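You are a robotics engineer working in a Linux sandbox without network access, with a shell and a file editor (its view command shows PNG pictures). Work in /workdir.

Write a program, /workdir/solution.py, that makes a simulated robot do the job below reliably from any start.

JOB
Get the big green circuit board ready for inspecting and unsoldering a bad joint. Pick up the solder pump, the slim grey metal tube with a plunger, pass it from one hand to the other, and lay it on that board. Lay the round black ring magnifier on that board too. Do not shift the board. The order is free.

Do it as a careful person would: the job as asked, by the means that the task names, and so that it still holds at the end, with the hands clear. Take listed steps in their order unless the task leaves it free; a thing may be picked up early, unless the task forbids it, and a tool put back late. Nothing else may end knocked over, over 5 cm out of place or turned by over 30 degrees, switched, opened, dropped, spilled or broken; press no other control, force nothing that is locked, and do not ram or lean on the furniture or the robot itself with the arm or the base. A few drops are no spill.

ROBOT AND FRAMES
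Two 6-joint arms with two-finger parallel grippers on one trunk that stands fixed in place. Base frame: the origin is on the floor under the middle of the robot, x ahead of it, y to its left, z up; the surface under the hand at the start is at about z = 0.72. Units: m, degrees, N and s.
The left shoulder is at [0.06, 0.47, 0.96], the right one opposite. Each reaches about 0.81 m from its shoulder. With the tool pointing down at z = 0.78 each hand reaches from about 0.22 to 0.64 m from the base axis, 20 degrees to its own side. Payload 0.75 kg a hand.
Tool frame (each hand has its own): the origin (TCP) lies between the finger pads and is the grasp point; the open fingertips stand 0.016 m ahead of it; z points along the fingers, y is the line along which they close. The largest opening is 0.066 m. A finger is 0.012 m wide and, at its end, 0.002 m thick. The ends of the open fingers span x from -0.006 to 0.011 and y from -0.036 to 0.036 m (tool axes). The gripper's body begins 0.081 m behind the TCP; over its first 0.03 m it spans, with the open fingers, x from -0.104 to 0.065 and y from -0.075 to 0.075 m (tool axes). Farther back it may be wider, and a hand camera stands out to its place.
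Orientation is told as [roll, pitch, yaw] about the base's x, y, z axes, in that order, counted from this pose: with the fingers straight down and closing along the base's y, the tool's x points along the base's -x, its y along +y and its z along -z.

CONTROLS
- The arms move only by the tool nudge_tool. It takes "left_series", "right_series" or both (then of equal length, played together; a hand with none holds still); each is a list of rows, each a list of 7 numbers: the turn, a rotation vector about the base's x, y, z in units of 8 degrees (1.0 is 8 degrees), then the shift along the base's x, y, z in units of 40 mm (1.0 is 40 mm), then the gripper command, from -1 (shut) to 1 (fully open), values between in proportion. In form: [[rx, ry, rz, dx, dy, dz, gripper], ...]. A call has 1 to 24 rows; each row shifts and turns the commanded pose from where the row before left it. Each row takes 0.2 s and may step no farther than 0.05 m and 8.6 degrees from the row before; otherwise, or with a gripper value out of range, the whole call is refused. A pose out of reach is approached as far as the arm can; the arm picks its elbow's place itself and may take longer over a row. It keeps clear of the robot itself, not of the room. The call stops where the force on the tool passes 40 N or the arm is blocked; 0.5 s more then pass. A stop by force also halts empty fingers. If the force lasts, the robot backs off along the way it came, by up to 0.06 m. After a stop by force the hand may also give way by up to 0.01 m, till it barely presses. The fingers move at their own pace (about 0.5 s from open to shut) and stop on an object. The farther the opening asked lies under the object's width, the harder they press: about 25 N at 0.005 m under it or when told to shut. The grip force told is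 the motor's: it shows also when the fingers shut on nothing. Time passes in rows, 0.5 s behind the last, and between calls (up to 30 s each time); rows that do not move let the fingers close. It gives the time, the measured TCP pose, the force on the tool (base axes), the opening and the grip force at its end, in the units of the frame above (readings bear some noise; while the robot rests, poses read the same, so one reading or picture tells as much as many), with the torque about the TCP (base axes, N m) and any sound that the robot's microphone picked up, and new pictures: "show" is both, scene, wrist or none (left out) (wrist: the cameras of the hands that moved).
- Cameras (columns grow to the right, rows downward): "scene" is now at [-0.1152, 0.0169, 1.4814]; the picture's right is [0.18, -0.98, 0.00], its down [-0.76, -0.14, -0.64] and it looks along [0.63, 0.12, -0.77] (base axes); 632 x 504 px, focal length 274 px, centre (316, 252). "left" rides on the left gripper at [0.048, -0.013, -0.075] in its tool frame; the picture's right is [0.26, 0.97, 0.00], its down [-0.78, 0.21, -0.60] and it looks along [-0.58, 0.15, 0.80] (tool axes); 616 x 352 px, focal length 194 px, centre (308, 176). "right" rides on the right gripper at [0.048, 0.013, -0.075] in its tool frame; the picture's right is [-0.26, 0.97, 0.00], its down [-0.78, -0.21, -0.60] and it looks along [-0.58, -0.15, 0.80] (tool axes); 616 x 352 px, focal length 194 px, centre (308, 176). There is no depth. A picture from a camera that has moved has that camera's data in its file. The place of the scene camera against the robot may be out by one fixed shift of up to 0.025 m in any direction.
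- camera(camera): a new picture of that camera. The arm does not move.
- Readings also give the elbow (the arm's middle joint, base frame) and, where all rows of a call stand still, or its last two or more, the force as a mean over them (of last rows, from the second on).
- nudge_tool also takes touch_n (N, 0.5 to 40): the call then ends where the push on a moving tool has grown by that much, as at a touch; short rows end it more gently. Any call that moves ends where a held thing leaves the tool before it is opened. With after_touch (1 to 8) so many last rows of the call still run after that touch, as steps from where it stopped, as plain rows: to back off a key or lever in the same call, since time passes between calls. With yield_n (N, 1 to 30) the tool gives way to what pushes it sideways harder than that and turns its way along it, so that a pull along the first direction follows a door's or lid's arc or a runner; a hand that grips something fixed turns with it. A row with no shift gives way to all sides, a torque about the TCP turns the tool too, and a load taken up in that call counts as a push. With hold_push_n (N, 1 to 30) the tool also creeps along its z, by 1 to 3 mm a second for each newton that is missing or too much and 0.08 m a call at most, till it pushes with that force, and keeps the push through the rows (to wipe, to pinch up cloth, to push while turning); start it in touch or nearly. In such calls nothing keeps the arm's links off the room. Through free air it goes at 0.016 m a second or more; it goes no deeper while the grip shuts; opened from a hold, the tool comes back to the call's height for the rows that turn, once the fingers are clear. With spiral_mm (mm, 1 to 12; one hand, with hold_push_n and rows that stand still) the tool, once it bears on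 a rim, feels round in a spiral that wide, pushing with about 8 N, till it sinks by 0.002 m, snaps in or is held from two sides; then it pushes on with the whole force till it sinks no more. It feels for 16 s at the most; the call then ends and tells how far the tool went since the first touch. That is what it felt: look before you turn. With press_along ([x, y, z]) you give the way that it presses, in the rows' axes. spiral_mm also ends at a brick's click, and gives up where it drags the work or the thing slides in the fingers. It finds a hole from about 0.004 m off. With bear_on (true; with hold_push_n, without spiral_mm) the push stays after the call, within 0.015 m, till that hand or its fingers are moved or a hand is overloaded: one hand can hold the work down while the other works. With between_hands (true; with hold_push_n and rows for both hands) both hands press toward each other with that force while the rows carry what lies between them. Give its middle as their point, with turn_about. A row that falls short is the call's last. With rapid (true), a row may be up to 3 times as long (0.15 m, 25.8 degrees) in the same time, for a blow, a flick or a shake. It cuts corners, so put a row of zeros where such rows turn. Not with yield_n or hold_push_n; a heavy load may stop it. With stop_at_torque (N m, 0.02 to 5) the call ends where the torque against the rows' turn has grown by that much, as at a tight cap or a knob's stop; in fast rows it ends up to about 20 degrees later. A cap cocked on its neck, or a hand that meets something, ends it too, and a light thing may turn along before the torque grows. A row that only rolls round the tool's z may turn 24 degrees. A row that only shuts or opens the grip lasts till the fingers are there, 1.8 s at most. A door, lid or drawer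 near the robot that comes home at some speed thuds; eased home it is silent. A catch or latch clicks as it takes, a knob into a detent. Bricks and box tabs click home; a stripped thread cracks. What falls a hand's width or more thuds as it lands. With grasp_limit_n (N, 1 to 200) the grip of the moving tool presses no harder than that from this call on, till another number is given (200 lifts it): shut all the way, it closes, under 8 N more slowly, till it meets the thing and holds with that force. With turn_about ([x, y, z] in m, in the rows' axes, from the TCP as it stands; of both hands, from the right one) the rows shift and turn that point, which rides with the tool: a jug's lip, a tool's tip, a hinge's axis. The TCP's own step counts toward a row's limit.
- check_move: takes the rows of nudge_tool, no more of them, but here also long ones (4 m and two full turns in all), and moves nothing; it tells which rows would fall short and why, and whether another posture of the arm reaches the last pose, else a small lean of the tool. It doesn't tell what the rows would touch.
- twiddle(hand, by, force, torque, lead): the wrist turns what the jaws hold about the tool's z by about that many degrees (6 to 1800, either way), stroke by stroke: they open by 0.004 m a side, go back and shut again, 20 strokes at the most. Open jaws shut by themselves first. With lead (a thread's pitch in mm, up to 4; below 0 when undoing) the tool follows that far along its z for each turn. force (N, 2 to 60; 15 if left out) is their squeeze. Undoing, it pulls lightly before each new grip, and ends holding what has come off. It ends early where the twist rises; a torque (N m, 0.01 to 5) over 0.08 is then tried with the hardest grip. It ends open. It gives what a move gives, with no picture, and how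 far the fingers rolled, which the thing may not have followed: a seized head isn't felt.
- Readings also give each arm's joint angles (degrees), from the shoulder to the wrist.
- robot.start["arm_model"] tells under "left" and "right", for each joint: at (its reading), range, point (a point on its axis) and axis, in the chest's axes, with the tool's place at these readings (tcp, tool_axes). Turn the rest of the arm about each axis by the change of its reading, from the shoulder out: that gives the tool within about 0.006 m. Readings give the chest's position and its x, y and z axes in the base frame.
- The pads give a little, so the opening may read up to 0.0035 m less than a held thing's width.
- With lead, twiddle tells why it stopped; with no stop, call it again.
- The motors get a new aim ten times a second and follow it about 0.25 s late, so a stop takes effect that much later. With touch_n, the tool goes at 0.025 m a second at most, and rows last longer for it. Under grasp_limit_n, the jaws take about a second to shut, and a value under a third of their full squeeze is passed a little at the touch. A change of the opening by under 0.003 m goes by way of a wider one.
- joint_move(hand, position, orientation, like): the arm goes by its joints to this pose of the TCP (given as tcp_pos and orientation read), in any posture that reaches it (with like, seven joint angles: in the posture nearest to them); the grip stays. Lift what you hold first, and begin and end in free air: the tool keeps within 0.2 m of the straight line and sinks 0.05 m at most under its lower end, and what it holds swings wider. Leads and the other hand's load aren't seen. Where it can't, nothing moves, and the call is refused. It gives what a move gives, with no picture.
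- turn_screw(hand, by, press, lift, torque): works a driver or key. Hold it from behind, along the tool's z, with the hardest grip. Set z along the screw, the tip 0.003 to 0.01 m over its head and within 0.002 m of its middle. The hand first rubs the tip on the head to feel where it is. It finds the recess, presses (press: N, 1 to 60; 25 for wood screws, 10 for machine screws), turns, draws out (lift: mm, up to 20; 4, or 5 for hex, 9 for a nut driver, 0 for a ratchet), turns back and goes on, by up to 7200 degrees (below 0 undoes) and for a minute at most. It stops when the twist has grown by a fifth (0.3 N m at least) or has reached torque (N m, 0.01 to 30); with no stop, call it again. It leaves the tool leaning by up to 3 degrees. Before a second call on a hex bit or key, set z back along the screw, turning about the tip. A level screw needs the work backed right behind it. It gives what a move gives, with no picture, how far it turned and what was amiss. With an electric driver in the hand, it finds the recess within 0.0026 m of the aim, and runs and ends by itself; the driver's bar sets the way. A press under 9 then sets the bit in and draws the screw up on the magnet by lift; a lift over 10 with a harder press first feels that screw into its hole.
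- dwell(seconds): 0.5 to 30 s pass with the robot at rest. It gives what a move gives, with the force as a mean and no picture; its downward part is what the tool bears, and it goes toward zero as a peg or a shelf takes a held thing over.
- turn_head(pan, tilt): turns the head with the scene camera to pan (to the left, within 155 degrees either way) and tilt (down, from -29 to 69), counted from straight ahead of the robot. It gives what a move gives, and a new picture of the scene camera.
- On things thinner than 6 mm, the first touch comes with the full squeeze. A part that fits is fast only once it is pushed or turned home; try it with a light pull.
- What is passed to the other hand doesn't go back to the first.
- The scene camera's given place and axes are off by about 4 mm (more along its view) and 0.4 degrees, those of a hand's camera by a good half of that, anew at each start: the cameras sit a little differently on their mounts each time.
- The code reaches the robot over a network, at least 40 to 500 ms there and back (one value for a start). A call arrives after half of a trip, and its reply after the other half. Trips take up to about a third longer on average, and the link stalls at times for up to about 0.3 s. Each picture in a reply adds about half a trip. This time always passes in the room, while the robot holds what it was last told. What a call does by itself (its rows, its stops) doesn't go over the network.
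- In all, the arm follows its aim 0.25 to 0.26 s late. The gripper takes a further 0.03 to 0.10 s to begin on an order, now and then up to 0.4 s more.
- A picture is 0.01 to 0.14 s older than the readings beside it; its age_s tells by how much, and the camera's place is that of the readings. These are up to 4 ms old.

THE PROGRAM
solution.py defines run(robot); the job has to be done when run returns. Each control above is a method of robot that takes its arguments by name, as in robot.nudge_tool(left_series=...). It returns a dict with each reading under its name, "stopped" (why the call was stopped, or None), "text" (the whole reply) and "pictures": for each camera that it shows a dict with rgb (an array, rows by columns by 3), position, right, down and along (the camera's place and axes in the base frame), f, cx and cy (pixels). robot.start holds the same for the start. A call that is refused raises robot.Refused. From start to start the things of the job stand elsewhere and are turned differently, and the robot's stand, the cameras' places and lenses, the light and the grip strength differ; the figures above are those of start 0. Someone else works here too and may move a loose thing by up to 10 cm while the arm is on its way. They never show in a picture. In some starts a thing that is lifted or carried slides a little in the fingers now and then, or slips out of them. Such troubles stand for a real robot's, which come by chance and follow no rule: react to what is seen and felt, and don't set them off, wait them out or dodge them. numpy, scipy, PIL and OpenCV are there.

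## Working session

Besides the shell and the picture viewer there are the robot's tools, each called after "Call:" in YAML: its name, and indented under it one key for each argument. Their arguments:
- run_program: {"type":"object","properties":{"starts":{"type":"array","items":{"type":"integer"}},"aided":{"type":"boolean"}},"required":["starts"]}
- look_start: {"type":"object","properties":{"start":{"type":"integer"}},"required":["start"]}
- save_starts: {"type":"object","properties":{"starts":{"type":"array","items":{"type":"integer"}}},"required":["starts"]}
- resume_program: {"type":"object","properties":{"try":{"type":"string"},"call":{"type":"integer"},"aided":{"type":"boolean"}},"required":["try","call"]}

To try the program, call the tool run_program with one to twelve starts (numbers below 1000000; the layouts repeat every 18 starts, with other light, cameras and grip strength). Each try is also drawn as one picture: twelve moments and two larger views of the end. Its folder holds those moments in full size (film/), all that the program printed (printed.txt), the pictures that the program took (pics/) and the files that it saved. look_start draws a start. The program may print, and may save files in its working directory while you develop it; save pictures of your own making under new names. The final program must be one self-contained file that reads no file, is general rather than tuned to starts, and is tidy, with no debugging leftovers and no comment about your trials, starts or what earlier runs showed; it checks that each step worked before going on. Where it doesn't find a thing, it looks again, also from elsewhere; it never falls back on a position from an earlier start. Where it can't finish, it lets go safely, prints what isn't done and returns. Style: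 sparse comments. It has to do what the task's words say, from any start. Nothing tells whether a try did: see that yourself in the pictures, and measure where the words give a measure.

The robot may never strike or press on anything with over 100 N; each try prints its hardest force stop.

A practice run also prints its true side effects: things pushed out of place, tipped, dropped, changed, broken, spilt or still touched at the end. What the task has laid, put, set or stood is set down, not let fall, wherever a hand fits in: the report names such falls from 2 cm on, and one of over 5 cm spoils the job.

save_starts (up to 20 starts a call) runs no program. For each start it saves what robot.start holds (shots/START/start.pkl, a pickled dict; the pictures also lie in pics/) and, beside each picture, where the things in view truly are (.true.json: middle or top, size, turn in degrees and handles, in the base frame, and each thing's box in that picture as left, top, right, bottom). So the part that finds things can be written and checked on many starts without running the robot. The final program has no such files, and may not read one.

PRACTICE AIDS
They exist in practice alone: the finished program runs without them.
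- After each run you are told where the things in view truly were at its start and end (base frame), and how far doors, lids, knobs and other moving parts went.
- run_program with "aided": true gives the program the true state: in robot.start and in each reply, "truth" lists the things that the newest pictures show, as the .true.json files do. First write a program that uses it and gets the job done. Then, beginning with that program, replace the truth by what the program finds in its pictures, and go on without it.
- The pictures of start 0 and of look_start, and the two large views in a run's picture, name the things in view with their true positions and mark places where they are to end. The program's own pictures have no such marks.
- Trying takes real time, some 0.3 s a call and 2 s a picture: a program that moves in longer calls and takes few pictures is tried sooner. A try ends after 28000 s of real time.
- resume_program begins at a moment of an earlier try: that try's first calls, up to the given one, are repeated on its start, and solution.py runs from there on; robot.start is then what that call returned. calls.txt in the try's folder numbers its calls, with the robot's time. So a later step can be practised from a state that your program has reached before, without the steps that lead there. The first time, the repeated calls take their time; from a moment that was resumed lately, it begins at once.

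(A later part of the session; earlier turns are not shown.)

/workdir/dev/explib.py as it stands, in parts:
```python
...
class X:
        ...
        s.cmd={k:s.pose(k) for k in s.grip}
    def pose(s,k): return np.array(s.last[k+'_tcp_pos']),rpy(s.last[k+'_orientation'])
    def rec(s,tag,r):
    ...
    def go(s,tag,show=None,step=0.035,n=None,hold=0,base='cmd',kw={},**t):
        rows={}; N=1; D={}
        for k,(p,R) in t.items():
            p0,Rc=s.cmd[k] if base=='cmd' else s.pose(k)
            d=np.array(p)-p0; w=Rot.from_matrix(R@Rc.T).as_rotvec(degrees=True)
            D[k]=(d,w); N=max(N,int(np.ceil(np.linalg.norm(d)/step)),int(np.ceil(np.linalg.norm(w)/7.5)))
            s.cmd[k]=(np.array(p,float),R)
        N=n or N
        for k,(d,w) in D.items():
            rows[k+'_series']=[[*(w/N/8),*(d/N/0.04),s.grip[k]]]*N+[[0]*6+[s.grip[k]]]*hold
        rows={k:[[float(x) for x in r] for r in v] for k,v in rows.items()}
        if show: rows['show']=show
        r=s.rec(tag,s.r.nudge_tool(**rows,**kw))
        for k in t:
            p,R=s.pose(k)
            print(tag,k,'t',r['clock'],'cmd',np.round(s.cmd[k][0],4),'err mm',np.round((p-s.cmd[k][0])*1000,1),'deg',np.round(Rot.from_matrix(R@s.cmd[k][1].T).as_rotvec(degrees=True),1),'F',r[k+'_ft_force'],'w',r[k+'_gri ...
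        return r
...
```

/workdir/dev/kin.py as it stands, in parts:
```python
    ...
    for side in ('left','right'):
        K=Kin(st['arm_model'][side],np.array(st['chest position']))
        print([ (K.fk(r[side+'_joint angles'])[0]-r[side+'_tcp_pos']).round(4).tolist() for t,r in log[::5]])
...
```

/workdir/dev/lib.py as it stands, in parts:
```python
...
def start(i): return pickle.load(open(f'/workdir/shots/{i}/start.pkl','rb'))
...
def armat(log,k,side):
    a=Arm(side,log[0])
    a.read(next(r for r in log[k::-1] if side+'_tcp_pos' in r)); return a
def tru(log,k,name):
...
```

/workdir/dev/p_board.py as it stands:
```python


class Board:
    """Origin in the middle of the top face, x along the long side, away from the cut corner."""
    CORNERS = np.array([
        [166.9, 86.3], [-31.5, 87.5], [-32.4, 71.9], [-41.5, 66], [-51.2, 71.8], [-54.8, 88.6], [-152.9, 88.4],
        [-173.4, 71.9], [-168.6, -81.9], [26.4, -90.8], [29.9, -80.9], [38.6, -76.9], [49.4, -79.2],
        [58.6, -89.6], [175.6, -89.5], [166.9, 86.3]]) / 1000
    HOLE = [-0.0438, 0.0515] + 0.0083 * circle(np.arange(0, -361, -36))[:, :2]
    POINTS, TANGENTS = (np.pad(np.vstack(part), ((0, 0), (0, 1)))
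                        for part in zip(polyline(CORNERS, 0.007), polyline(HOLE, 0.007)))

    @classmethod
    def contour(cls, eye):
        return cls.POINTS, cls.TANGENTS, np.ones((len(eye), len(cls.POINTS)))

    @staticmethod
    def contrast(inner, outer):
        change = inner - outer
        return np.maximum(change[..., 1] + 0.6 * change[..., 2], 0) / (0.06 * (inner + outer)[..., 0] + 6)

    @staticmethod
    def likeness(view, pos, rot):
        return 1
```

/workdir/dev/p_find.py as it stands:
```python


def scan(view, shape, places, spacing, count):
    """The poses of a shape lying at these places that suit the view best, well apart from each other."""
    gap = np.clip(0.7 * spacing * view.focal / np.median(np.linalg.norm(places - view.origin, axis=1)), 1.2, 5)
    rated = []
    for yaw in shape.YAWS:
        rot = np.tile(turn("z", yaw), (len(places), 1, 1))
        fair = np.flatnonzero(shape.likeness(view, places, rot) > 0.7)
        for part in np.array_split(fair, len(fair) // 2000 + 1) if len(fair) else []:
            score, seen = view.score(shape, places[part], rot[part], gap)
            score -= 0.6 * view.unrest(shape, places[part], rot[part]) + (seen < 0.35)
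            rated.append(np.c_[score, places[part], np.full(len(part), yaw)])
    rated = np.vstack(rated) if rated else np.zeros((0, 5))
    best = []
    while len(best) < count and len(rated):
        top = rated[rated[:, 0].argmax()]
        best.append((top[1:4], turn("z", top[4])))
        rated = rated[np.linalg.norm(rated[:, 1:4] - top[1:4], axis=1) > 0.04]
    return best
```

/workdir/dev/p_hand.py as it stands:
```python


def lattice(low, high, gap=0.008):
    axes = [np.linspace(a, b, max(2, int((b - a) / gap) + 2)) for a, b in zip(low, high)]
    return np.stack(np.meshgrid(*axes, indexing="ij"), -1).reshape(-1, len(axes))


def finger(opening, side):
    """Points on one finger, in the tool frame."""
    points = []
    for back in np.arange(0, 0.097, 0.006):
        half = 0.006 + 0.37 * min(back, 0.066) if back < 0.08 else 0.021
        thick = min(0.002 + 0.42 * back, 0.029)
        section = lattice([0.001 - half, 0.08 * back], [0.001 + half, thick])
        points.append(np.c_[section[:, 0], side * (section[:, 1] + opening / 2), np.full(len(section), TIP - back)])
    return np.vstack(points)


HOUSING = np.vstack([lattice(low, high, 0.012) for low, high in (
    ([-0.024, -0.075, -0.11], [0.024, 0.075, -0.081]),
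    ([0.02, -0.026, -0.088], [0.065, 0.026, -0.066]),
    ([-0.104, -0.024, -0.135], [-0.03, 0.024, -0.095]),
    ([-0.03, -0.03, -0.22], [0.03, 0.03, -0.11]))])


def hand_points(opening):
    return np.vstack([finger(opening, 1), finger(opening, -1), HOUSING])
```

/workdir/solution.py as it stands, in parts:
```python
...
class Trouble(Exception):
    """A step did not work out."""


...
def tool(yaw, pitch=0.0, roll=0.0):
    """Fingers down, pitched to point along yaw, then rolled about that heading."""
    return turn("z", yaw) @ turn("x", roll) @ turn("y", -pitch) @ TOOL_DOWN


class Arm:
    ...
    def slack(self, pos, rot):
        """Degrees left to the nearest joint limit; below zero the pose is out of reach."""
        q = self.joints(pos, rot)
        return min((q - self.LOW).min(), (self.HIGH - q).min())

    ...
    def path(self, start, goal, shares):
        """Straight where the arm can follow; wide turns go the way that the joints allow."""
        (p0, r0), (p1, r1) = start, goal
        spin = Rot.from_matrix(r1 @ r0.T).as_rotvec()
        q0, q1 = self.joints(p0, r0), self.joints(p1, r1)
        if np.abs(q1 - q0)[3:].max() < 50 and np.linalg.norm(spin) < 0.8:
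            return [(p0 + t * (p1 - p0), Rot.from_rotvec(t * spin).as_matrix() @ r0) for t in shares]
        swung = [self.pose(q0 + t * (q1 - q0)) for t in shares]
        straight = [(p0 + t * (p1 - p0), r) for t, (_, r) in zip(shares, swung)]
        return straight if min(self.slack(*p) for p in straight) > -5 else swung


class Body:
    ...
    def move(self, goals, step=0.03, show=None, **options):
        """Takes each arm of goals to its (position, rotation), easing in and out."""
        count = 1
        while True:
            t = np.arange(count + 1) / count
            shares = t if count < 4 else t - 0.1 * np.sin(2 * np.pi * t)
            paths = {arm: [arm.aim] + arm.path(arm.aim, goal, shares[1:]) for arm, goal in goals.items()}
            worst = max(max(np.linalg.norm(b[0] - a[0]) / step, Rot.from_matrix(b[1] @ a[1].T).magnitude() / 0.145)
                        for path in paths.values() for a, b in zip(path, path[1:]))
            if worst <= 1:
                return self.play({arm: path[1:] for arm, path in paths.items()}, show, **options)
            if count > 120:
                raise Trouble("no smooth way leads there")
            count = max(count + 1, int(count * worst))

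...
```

View /workdir/dev/m.png

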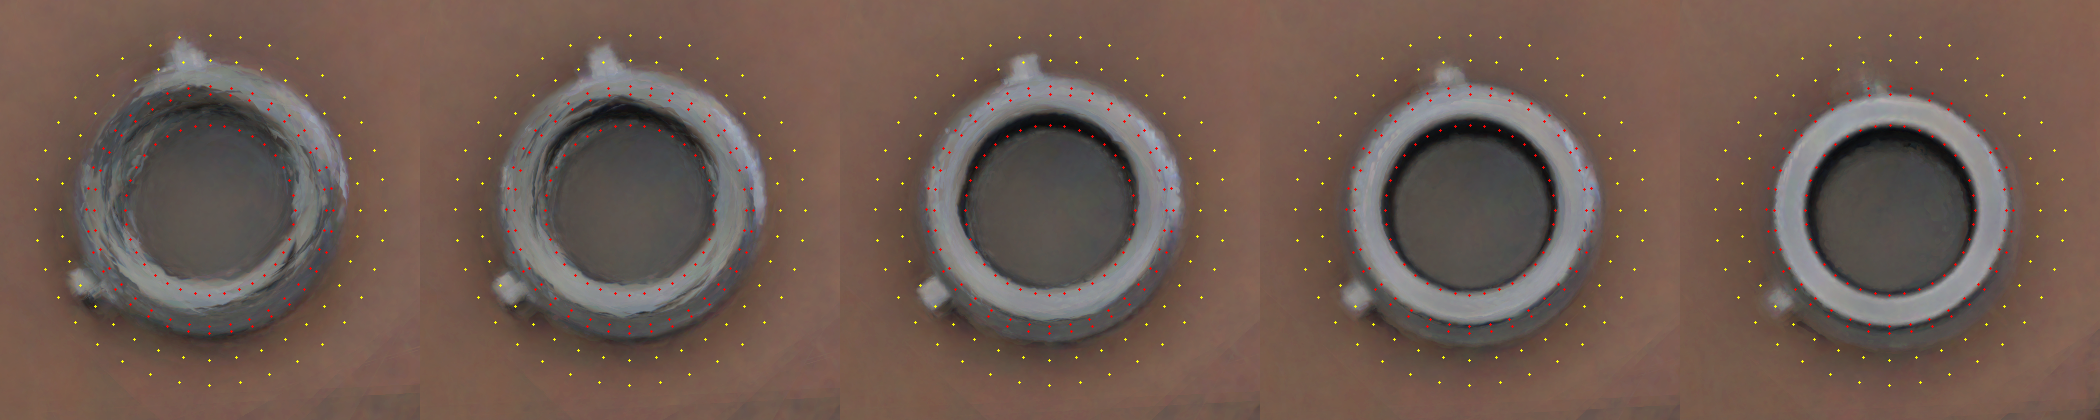

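```bash
cd /workdir/dev; mkdir -p old; cp p_*.py lib.py old/
cat > p_motion.py <<'E'
"""Lays the solder pump, passed from hand to hand, and the ring magnifier on the green circuit board.

Things are found by fitting their outlines to the pictures. All places are reckoned against the board:
whenever a hand's camera sees it, the error of that arm's readings is estimated anew.
"""
from itertools import product
from typing import NamedTuple

import cv2
import numpy as np
from scipy.spatial.transform import Rotation as Rot

TABLE = 0.72
UP = np.array([0.0, 0.0, 1.0])
TOOL_DOWN = np.diag([-1.0, 1.0, -1.0])
OPEN = 0.066
TIP = 0.016
PAD = np.array([0.002, 0.0, 0.0])
SIDES = {"left": 1, "right": -1}


class Trouble(Exception):
    """A step did not work out."""


class Pose(NamedTuple):
    pos: np.ndarray
    rot: np.ndarray = np.eye(3)

    def __matmul__(self, other):
        return Pose(self.carry(other.pos), self.rot @ other.rot)

    def inverse(self):
        return Pose(-self.pos @ self.rot, self.rot.T)

    def carry(self, points):
        return self.pos + np.asarray(points) @ self.rot.T

    def local(self, points):
        return (points - self.pos) @ self.rot

    def moved(self, by):
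        return Pose(self.pos + by, self.rot)

    def backed(self, distance):
        return self.moved(-distance * self.rot[:, 2])

    def raised(self, height):
        return self.moved(max(height - self.pos[2], 0) * UP)


def unit(v):
    return v / np.linalg.norm(v, axis=-1, keepdims=True)


def turn(axes, degrees):
    return Rot.from_euler(axes, degrees, degrees=True).as_matrix()


def spin(start, goal):
    return Rot.from_matrix(goal @ start.T).as_rotvec()


def circle(degrees):
    angles = np.radians(degrees)
    return np.stack([np.cos(angles), np.sin(angles), 0 * angles], -1)


def azimuth(v):
    return np.degrees(np.arctan2(v[1], v[0]))


def wrap(degrees):
    return (degrees + 180) % 360 - 180


def tool(yaw, pitch=0.0, roll=0.0):
    """Fingers down, pitched to point along yaw, then rolled about that heading."""
    return turn("ZXY", [yaw, roll, -pitch]) @ TOOL_DOWN


def lattice(low, high, gap=0.008):
    axes = [np.linspace(a, b, int(np.ceil((b - a) / gap)) + 1) for a, b in zip(low, high)]
    return np.stack(np.meshgrid(*axes, indexing="ij"), -1).reshape(-1, len(axes))


def finger(opening, side):
    """Points on one finger, in the tool frame."""
    points = []
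    for back in np.arange(0, 0.097, 0.008):
        half = 0.006 + 0.37 * min(back, 0.066) if back < 0.08 else 0.021
        thick = min(0.002 + 0.42 * back, 0.029)
        section = lattice([-half, 0.08 * back], [half, thick], 0.012)
        points.append(np.c_[section[:, 0], side * (section[:, 1] + opening / 2), np.full(len(section), TIP - back)])
    return np.vstack(points) + PAD


def hand(opening):
    housing = [lattice(low, high, 0.016) for low, high in (
        ([-0.024, -0.075, -0.11], [0.024, 0.075, -0.081]),
        ([0.02, -0.026, -0.088], [0.065, 0.026, -0.066]),
        ([-0.104, -0.024, -0.135], [-0.03, 0.024, -0.095]),
        ([-0.03, -0.03, -0.22], [0.03, 0.03, -0.11]))]
    return np.vstack([finger(opening, 1), finger(opening, -1), *housing])


class Arm:
    UPPER, OFFSET, FORE, HAND = 0.3058, 11.22, 0.3, 0.2
    LOW = np.array([-170, -95, 30, -150, 12, -166])
    HIGH = np.array([170, 64, 170, 150, 120, 166])

    def __init__(self, side, start):
        self.side = side
        self.shoulder = np.add(start["arm_model"][side]["point"][1], start["chest position"])
        self.read(start)
        self.aim = self.reading
        self.opening = OPEN
        self.thing = self.hold = None
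        self.bias, self.skew = np.zeros(3), np.eye(3)
        self.variance = np.diag([0.015, 0.015, 0.008, 0.04, 0.04, 0.04])**2
        self.gauged = self.reading

    def read(self, reply):
        self.reading = Pose(np.array(reply[self.side + "_tcp_pos"]),
                            turn("xyz", reply[self.side + "_orientation"]) @ TOOL_DOWN)
        self.width = reply[self.side + "_gripper_width"]

    @property
    def place(self):
        """Where the tool is, as far as the error of its readings is known."""
        return Pose(self.reading.pos + self.bias, self.skew @ self.reading.rot)

    def told(self, place):
        """What the readings show when the tool is at that place."""
        return Pose(place.pos - self.bias, self.skew.T @ place.rot)

    def doubt(self):
        """The ways in which the place may be off; they grow as the arm leaves the posture last gauged."""
        change = min(1, np.linalg.norm(self.reading.pos - self.gauged.pos) / 0.3
                     + np.linalg.norm(spin(self.gauged.rot, self.reading.rot)))
        drift = np.repeat([0.0012 + 0.004 * change, 0.008 + 0.04 * change], 3)
        return np.linalg.cholesky(self.variance + np.diag(drift**2)).T

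    def correct(self, error, variance):
        """Takes in that things seem shifted and turned about the tool by error."""
        self.bias = self.bias - error[:3]
        self.skew = Rot.from_rotvec(-error[3:]).as_matrix() @ self.skew
        self.variance, self.gauged = variance, self.reading

    def bulk(self):
        points = hand(max(self.opening, self.width))
        return np.vstack([points, self.hold.carry(self.thing.BULK)]) if self.thing else points

    def joints(self, pose):
        d = pose.backed(self.HAND).pos - self.shoulder
        cos = (d @ d - self.UPPER**2 - self.FORE**2) / (2 * self.UPPER * self.FORE)
        bend = np.arccos(np.clip(cos, -1, 1))
        lean = np.arctan2(np.hypot(d[0], d[1]), d[2]) - np.arctan2(
            self.FORE * np.sin(bend), self.UPPER + self.FORE * np.cos(bend))
        swing = np.arctan2(d[1], d[0])
        cz, sz, cy, sy = np.cos(swing), np.sin(swing), np.cos(lean + bend), np.sin(lean + bend)
        m = np.array([[cz * cy, sz * cy, -sy], [-sz, cz, 0], [cz * sy, sz * sy, cy]]) @ pose.rot
        q = [swing, lean, bend, np.arctan2(m[1, 2], m[0, 2]), np.arccos(np.clip(m[2, 2], -1, 1)),
             np.arctan2(m[2, 1], -m[2, 0])]
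        return np.degrees(q) + [0, -self.OFFSET, self.OFFSET, 0, 0, 0]

    def slack(self, pose):
        """Degrees left to the nearest joint limit; below zero the pose is out of reach."""
        q = self.joints(pose)
        return min((q - self.LOW).min(), (self.HIGH - q).min())

    def strain(self, *places):
        """A cost that grows towards the limits of the arm."""
        slack = min(self.slack(self.told(place)) for place in places)
        return np.inf if slack < 2 else 2 * max(0, 1 - slack / 16)**2

    def pose(self, q):
        upper = turn("ZY", [q[0], q[1] + self.OFFSET])
        fore = turn("ZY", [q[0], q[1] + q[2]])
        rot = fore @ turn("ZYZ", q[3:])
        return Pose(self.shoulder + (self.UPPER * upper + self.FORE * fore + self.HAND * rot)[:, 2], rot)

    def between(self, start, goal, shares):
        """Straight where the arm can follow; wide turns go the way that the joints allow."""
        shift, swing = goal.pos - start.pos, spin(start.rot, goal.rot)
        q0, q1 = self.joints(start), self.joints(goal)
        if np.abs(q1 - q0)[3:].max() < 50 and np.linalg.norm(swing) < 0.8 or np.linalg.norm(swing) < 0.15:
            return [Pose(start.pos + t * shift, Rot.from_rotvec(t * swing).as_matrix() @ start.rot) for t in shares]
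        swung = [self.pose(q0 + t * (q1 - q0)) for t in shares]
        straight = [Pose(start.pos + t * shift, pose.rot) for t, pose in zip(shares, swung)]
        return straight if min(map(self.slack, straight)) > -5 else swung

    def path(self, start, goal, step):
        """Rows from start to goal, easing in and out."""
        count = 1
        while count < 120:
            t = np.arange(1, count + 1) / count
            poses = self.between(start, goal, t if count < 4 else t - 0.1 * np.sin(2 * np.pi * t))
            worst = max(max(np.linalg.norm(b.pos - a.pos) / step, np.linalg.norm(spin(a.rot, b.rot)) / 0.145)
                        for a, b in zip([start] + poses, poses))
            if worst <= 1:
                return poses
            count = max(count + 1, int(count * worst))
        raise Trouble("no smooth way leads there")
E
cat > p_view.py <<'E'


class View:
    """A picture with its camera, and a mask of what the own fingers leave free."""

    def __init__(self, picture, arm=None):
        axes = Rot.from_matrix(np.array([picture[key] for key in ("right", "down", "along")]).T).as_matrix()
        self.arm = arm
        self.mount = Pose(np.array(picture["position"], float), axes)
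        if arm:
            self.mount = arm.reading.inverse() @ self.mount
        self.aim()
        self.focal = picture["f"]
        self.centre = np.array([picture["cx"], picture["cy"]]) - 0.5
        rgb = cv2.GaussianBlur(picture["rgb"].astype(np.float32), (0, 0), 0.7)
        red, green, blue = np.moveaxis(rgb, -1, 0)
        free = np.ones(red.shape, np.float32)
        if arm:
            for side in (1, -1):
                points = arm.place.carry(finger(arm.width, side))
                points = points[self.camera.local(points)[:, 2] > 0.005]
                cv2.fillConvexPoly(free, cv2.convexHull(self.project(points).astype(np.int32)), 0)
            free = cv2.erode(free, np.ones((7, 7)))
        self.image = np.dstack([(red + green + blue) / 3, green - red, green - blue, free])

    def aim(self):
        self.camera = self.arm.place @ self.mount if self.arm else self.mount

    def project(self, points):
        local = self.camera.local(points)
        return local[..., :2] / np.maximum(local[..., 2:], 1e-3) * self.focal + self.centre

    def sample(self, pixels):
        """Brightness, green less red, green less blue and visibility at these pixels."""
        flat = np.clip(pixels, -9, 9999).astype(np.float32).reshape(-1, 2)
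        padded = np.pad(flat, ((0, -len(flat) % 1024), (0, 0))).reshape(-1, 1024, 2)
        values = cv2.remap(self.image, padded, None, cv2.INTER_LINEAR)
        return values.reshape(-1, 4)[:len(flat)].reshape(*pixels.shape[:-1], 4)

    def colours(self, points, pos, rot):
        return self.sample(self.project(pos[:, None] + points @ rot.transpose(0, 2, 1)))

    def outline(self, shape, pos, rot):
        """Pixels on the outline of a shape in many poses, their outward normals and weights."""
        points, tangents, weights = shape.contour(np.einsum("ni,nij->nj", self.camera.pos - pos, rot))
        points = pos[:, None] + points @ rot.transpose(0, 2, 1)
        pixels = self.project(points)
        along = self.project(points + 1e-4 * tangents @ rot.transpose(0, 2, 1)) - pixels
        along /= np.linalg.norm(along, axis=-1, keepdims=True) + 1e-12
        return pixels, along[..., ::-1] * [-1, 1], weights

    def edge(self, shape, pixels, normals, gap):
        inner, outer = self.sample(pixels - gap * normals), self.sample(pixels + gap * normals)
        return shape.contrast(inner, outer), np.minimum(inner[..., 3], outer[..., 3]) > 0.99

    def likeness(self, shape, pos, rot):
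        light, green, yellow, seen = np.moveaxis(self.colours(shape.FACE, pos, rot), -1, 0)
        share = ((shape.tinted(light, green, yellow) * seen).sum(-1) + 0.5) / (seen.sum(-1) + 0.5)
        return np.minimum(share / shape.PLAIN, 1)

    def score(self, shape, pos, rot, gap=1.5):
        """How well each pose agrees with the picture, from 0 to 1, and how much of it is in view."""
        pixels, normals, weights = self.outline(shape, pos, rot)
        contrast, seen = self.edge(shape, pixels, normals, gap)
        agree = contrast**2 / (contrast**2 + 1)
        total = weights.sum(-1)
        visible = (weights * seen).sum(-1)
        value = ((weights * seen * agree).sum(-1) + 0.04 * total) / (visible + 0.12 * total)
        return value * self.likeness(shape, pos, rot), visible / total

    def unrest(self, shape, pos, rot):
        """The share of the ground round each pose that is patterned rather than plain."""
        here = self.colours(shape.HALO, pos, rot)
        beside = np.roll(here, 1, 1)
        step = np.abs(here - beside)[..., :3].sum(-1) / (0.15 * (here + beside)[..., 0] + 4)
        seen = np.minimum(here[..., 3], beside[..., 3]) > 0.99
        return ((seen * step**2 / (step**2 + 1)).sum(-1) + 1) / (seen.sum(-1) + 2)

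    def scan(self, shape, places, spacing, count):
        """The best poses for a shape that lies at one of these places, well apart from each other."""
        places = places[self.sample(self.project(places))[:, 3] > 0.5]
        if not len(places):
            return []
        distance = np.median(np.linalg.norm(places - self.camera.pos, axis=1))
        gap = np.clip(0.7 * spacing * self.focal / distance, 1.2, 5)
        rated = [np.zeros((0, 5))]
        for yaw in shape.YAWS:
            rot = np.tile(turn("z", yaw), (len(places), 1, 1))
            fair = np.flatnonzero(self.likeness(shape, places, rot) > 0.75)
            for first in range(0, len(fair), 2000):
                part = fair[first:first + 2000]
                score, seen = self.score(shape, places[part], rot[part], gap)
                score -= 0.7 * self.unrest(shape, places[part], rot[part]) + (seen < 0.35)
                rated.append(np.c_[score, places[part], np.full(len(part), yaw)])
        rated, best = np.vstack(rated), []
        while len(best) < count and len(rated):
            top = rated[rated[:, 0].argmax()]
            best.append(Pose(top[1:4], turn("z", top[4])))
            rated = rated[np.linalg.norm(rated[:, 1:4] - top[1:4], axis=1) > 0.04]
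        return best


class Fit:
    """The pose of a shape in a view, sought around a guess.

    Each row of doubt is one way in which the guess may be off: a shift and a turn, one sigma long.
    """

    def __init__(self, view, shape, guess, doubt):
        self.view, self.shape, self.guess, self.doubt = view, shape, guess, np.array(doubt)
        self.z = self.search()
        for reach in (4, 3, 2, 2):
            self.refine(reach)
        pos, rot = self.poses(self.z[None])
        (self.score,), (self.seen,) = view.score(shape, pos, rot)
        self.merit = self.score - 0.7 * view.unrest(shape, pos, rot)[0]
        self.pose = Pose(pos[0], rot[0])

    def poses(self, z):
        change = z @ self.doubt
        return self.guess.pos + change[:, :3], Rot.from_rotvec(change[:, 3:]).as_matrix() @ self.guess.rot

    def search(self):
        random = np.random.default_rng(0)
        size = len(self.doubt)

        def rate(z, gap):
            return self.view.score(self.shape, *self.poses(z), gap)[0] - 0.004 * (z**2).sum(1)

        z = 1.2 * random.standard_normal((2500, size))
        value = rate(z, 4)
        for gap, spread in zip(np.linspace(4, 1.5, 12), np.geomspace(0.5, 0.05, 12)):
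            best = z[np.argsort(-value)[:40]]
            parent, a, b = (best[random.integers(40, size=400)] for _ in range(3))
            jitter = spread * random.random((400, 1)) * random.standard_normal((400, size))
            z = np.vstack([best, parent + 0.6 * random.random((400, 1)) * (a - b) + jitter])
            value = rate(z, gap)
        return z[value.argmax()]

    def refine(self, reach):
        """Pulls the outline to the nearest edges by robust least squares."""
        size = len(self.z)
        trials = self.z + 0.01 * np.eye(size + 1, size, -1)
        pixels, normals, weights = self.view.outline(self.shape, *self.poses(trials))
        slopes = ((pixels[1:] - pixels[0]) * normals[0]).sum(-1).T / 0.01
        steps = np.arange(-reach - 1, reach + 1.1, 0.25)
        contrast, seen = self.view.edge(self.shape, pixels[0] + steps[:, None, None] * normals[0], normals[0], 1)
        rows = np.arange(contrast.shape[1])
        peak = (contrast * np.exp(-0.5 * (steps[:, None] / reach)**2)).argmax(0)
        for _ in range(4):
            near = np.clip(peak + np.array([[0], [-1], [1]]), 0, len(steps) - 1)
            peak = near[contrast[near, rows].argmax(0), rows]
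        height, offset = contrast[peak, rows], steps[peak]
        trust = weights[0] * seen.all(0) * (np.abs(offset) <= reach) * height**2 / (height**2 + 1)
        change = np.zeros(size)
        for _ in range(6):
            weight = trust / (1 + ((offset - slopes @ change) / (0.35 * reach))**2)**2
            self.variance = np.linalg.inv(slopes.T @ (slopes * weight[:, None]) + np.eye(size))
            change = self.variance @ (slopes.T @ (weight * offset) - self.z)
        self.z = self.z + change


def ways(shifts, degrees, axes=np.eye(3)):
    """Rows of doubt: shifts along and turns about the axes."""
    rows = np.diag(np.r_[shifts, np.radians(degrees)]) @ np.kron(np.eye(2), axes.T)
    return rows[rows.any(axis=1)]


def levered(doubt, lever):
    """The same doubt for a shape that lies at lever from the centre of the turns."""
    return np.c_[doubt[:, :3] + np.cross(doubt[:, 3:], lever), doubt[:, 3:]]


def polyline(corners, gap):
    """Evenly spread points and tangents along a chain of corners."""
    points, tangents = [], []
    for a, b in zip(corners, corners[1:]):
        count = max(1, round(np.linalg.norm(b - a) / gap))
        points += [a + (b - a) * (k + 0.5) / count for k in range(count)]
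        tangents += [unit(b - a)] * count
    return np.array(points), np.array(tangents)
E
cat > p_things.py <<'E'


class Board:
    """Origin in the middle of the top face, x along the long side, away from the cut corner."""
    NAME = "circuit board"
    HEIGHT, SLOPE = 0.081, (1.0, 2.5)
    YAWS = np.arange(0, 360, 6)
    CORNERS = np.array([
        [166.9, 86.3], [-31.5, 87.5], [-32.4, 71.9], [-41.5, 66], [-51.2, 71.8], [-54.8, 88.6], [-152.9, 88.4],
        [-173.4, 71.9], [-168.6, -81.9], [26.4, -90.8], [29.9, -80.9], [38.6, -76.9], [49.4, -79.2],
        [58.6, -89.6], [175.6, -89.5], [166.9, 86.3]]) / 1000
    HOLE = [-0.0438, 0.0515] + 0.0083 * circle(np.arange(0, -361, -36))[:, :2]
    POINTS, TANGENTS = (np.pad(np.vstack(part), ((0, 0), (0, 1)))
                        for part in zip(polyline(CORNERS, 0.007), polyline(HOLE, 0.007)))
    FACE, PLAIN = lattice([-0.15, -0.065, 0], [0.15, 0.065, 0], 0.05), 0.55
    HALO = circle(np.arange(0, 360, 30)) * [0.24, 0.14, 0]

    @classmethod
    def contour(cls, eye):
        return cls.POINTS, cls.TANGENTS, np.ones((len(eye), len(cls.POINTS)))

    @staticmethod
    def contrast(inner, outer):
        change = inner - outer
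        return np.maximum(change[..., 1] + 0.6 * change[..., 2], 0) / (0.06 * (inner + outer)[..., 0] + 6)

    @staticmethod
    def tinted(light, green, yellow):
        return (green > -0.02 * light) & (yellow > 0.1 * light)


class Pump:
    """Origin on the axis of the barrel, x towards the plunger. The button stands at x = 0.039."""
    NAME = "solder pump"
    HEIGHT, WIDTH, OPENING, GRIPS = 0.01, 0.02, 0.036, (0.015, 0.024)
    MIDDLE, SPOT = np.array([0.012, 0, 0]), np.array([-0.048, 0.027, 0])
    YAWS, SPACING = np.arange(0, 360, 15), 0.007
    # Stretches of the outline: from, to, radius at both ends (mm), number of points and their weight.
    PARTS = [(-53.5, -42, 2.2, 3.5, 3, 0.7), (-41.5, -29, 5.3, 10, 3, 1), (-29, 53.5, 10, 10, 12, 1),
             (56, 85, 2.5, 2.5, 4, 0.6)]
    ALONG, RADIUS, FLARE, WEIGHT = np.array([
        [(a + (b - a) * t) / 1000, (r + (s - r) * t) / 1000, (s - r) / (b - a), weight]
        for a, b, r, s, count, weight in PARTS for t in (np.arange(count) + 0.5) / count]).T
    BULK = np.vstack([np.roll(r * circle(np.arange(0, 360, 15)), 1, 1) + [x, 0, 0] for x, r in (
        (-0.0535, 0.003), (-0.04, 0.006), *((x, 0.01) for x in np.linspace(-0.029, 0.0535, 6)), (0.07, 0.003),
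        (0.093, 0.0065))])
    FACE, PLAIN = lattice([-0.036, 0, 0], [0.045, 0, 0], 0.012), 0.85
    HALO = circle(np.arange(0, 360, 12)) * [0.085, 0.035, 0] + [0.012, 0, -0.01]

    @classmethod
    def contour(cls, eye):
        axis = np.array([1.0, 0, 0])
        away = np.linalg.norm(eye[:, 1:], axis=1)[:, None, None] + 1e-9
        facing = (eye * [0, 1, 1])[:, None] / away
        beside = np.cross(axis, facing)
        along, radius, flare = cls.ALONG[:, None], cls.RADIUS[:, None], cls.FLARE[:, None]
        cos = np.clip((radius + flare * (eye[:, None, :1] - along)) / away, -0.95, 0.95)
        points, tangents = [], []
        for side in (1, -1):
            out = cos * facing + side * np.sqrt(1 - cos**2) * beside
            points.append(along * axis + radius * out)
            tangents.append(-side * (axis + flare * out))
        toward = np.where(eye[:, None, :1] > 0.0535, -1, 1)
        arc = circle(np.array([-55, -30, 30, 55]))
        points.append(0.0535 * axis + 0.01 * (toward * arc[:, :1] * facing + arc[:, 1:2] * beside))
        tangents.append(arc[:, :1] * beside - toward * arc[:, 1:2] * facing)
        weights = np.r_[cls.WEIGHT, cls.WEIGHT, np.full(4, 0.8)]
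        return np.hstack(points), np.hstack(tangents), np.tile(weights, (len(eye), 1))

    @staticmethod
    def contrast(inner, outer):
        change = inner - outer
        step = np.maximum(change[..., 0], -0.4 * change[..., 0]) + np.abs(change[..., 1:]).sum(-1)
        return step / (0.1 * (inner + outer)[..., 0] + 8)

    @staticmethod
    def tinted(light, green, yellow):
        return (light > 45) & (green > -0.09 * light) & (green < 0.33 * light) & (np.abs(yellow) < 0.38 * light)

    @staticmethod
    def heading(view, pose):
        return azimuth(pose.rot[:, 0])

    @staticmethod
    def grips():
        """Ways to take it, as cost, point and tool turn. They leave the nozzle's end to the other hand."""
        for flip, along, pitch, roll in product((0, 180), (0.024, 0.017), range(-30, 31, 6), range(-24, 25, 6)):
            cost = flip / 400 + 60 * (0.024 - along) + (pitch / 26)**2 + (roll / 20)**2
            yield cost, np.array([along, 0, 0]), tool(flip, pitch, roll)

    @staticmethod
    def rests():
        """Ways in which it may lie, as cost and turn."""
        return [((roll / 25)**2, turn("x", roll)) for roll in range(-36, 37, 6)]


class Ring:
    """Origin in the middle of the ring, z up, x between the two lugs."""
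    NAME = "ring magnifier"
    HEIGHT, WIDTH, OPENING, GRIPS = 0.008, 0.05, OPEN, (0.042, 0.061)
    MIDDLE, SPOT = np.zeros(3), np.array([-0.127, -0.012, 0])
    YAWS, SPACING = [0], 0.004
    LUGS = np.array([-58, 58])
    RIM = circle(np.arange(0, 360, 15))
    BULK = np.vstack([0.025 * RIM - 0.008 * UP, 0.0235 * RIM + 0.008 * UP])
    FACE, PLAIN = 0.02 * RIM[::3] + 0.008 * UP, 0.85
    HALO = 0.045 * RIM - 0.008 * UP

    @classmethod
    def contour(cls, eye):
        onward = np.cross(UP, cls.RIM)
        points = np.vstack([cls.BULK, 0.0172 * cls.RIM + 0.008 * UP])
        near = eye @ cls.RIM.T > 0.025
        weights = np.hstack([near, np.where(near, 0.4, 1), np.full(near.shape, 0.7)])
        return points, np.vstack([onward, onward, -onward]), weights

    @staticmethod
    def contrast(inner, outer):
        change = np.abs(inner - outer)
        return (change[..., 0] + 2 * change[..., 1] + 0.5 * change[..., 2]) / (0.07 * (inner + outer)[..., 0] + 5)

    @staticmethod
    def tinted(light, green, yellow):
        return (np.abs(green) < 0.12 * light + 4) & (np.abs(yellow) < 0.25 * light + 5) & (light < 200)

    @classmethod
    def heading(cls, view, pose):
        """The direction in which a pair of lugs stands out most from the ground."""
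        angles = np.arange(0, 360, 3)
        spokes = circle(angles[:, None, None] + cls.LUGS[:, None] + [0, -14, 14])
        colour = view.sample(view.project(pose.pos + 0.0288 * spokes - 0.001 * UP))
        lug = cls.contrast(colour[:, :, :1], colour[:, :, 1:]).min(-1) * colour[..., 3].min(-1)
        return angles[np.sqrt(lug).sum(-1).argmax()]

    @classmethod
    def grips(cls):
        for yaw, pitch in product(range(0, 360, 8), range(6, 25, 3)):
            from_lug = np.abs((yaw - cls.LUGS) % 180 - 90).min()
            yield ((pitch - 18) / 14)**2 + max(0, 1 - from_lug / 34)**2 * 5, np.zeros(3), tool(yaw, pitch)

    @staticmethod
    def rests():
        return [((tilt / 5)**2, turn("y", tilt)) for tilt in range(-12, 13, 3)]
E
rm p_hand.py p_board.py p_find.py
```

```text
(no output)
```

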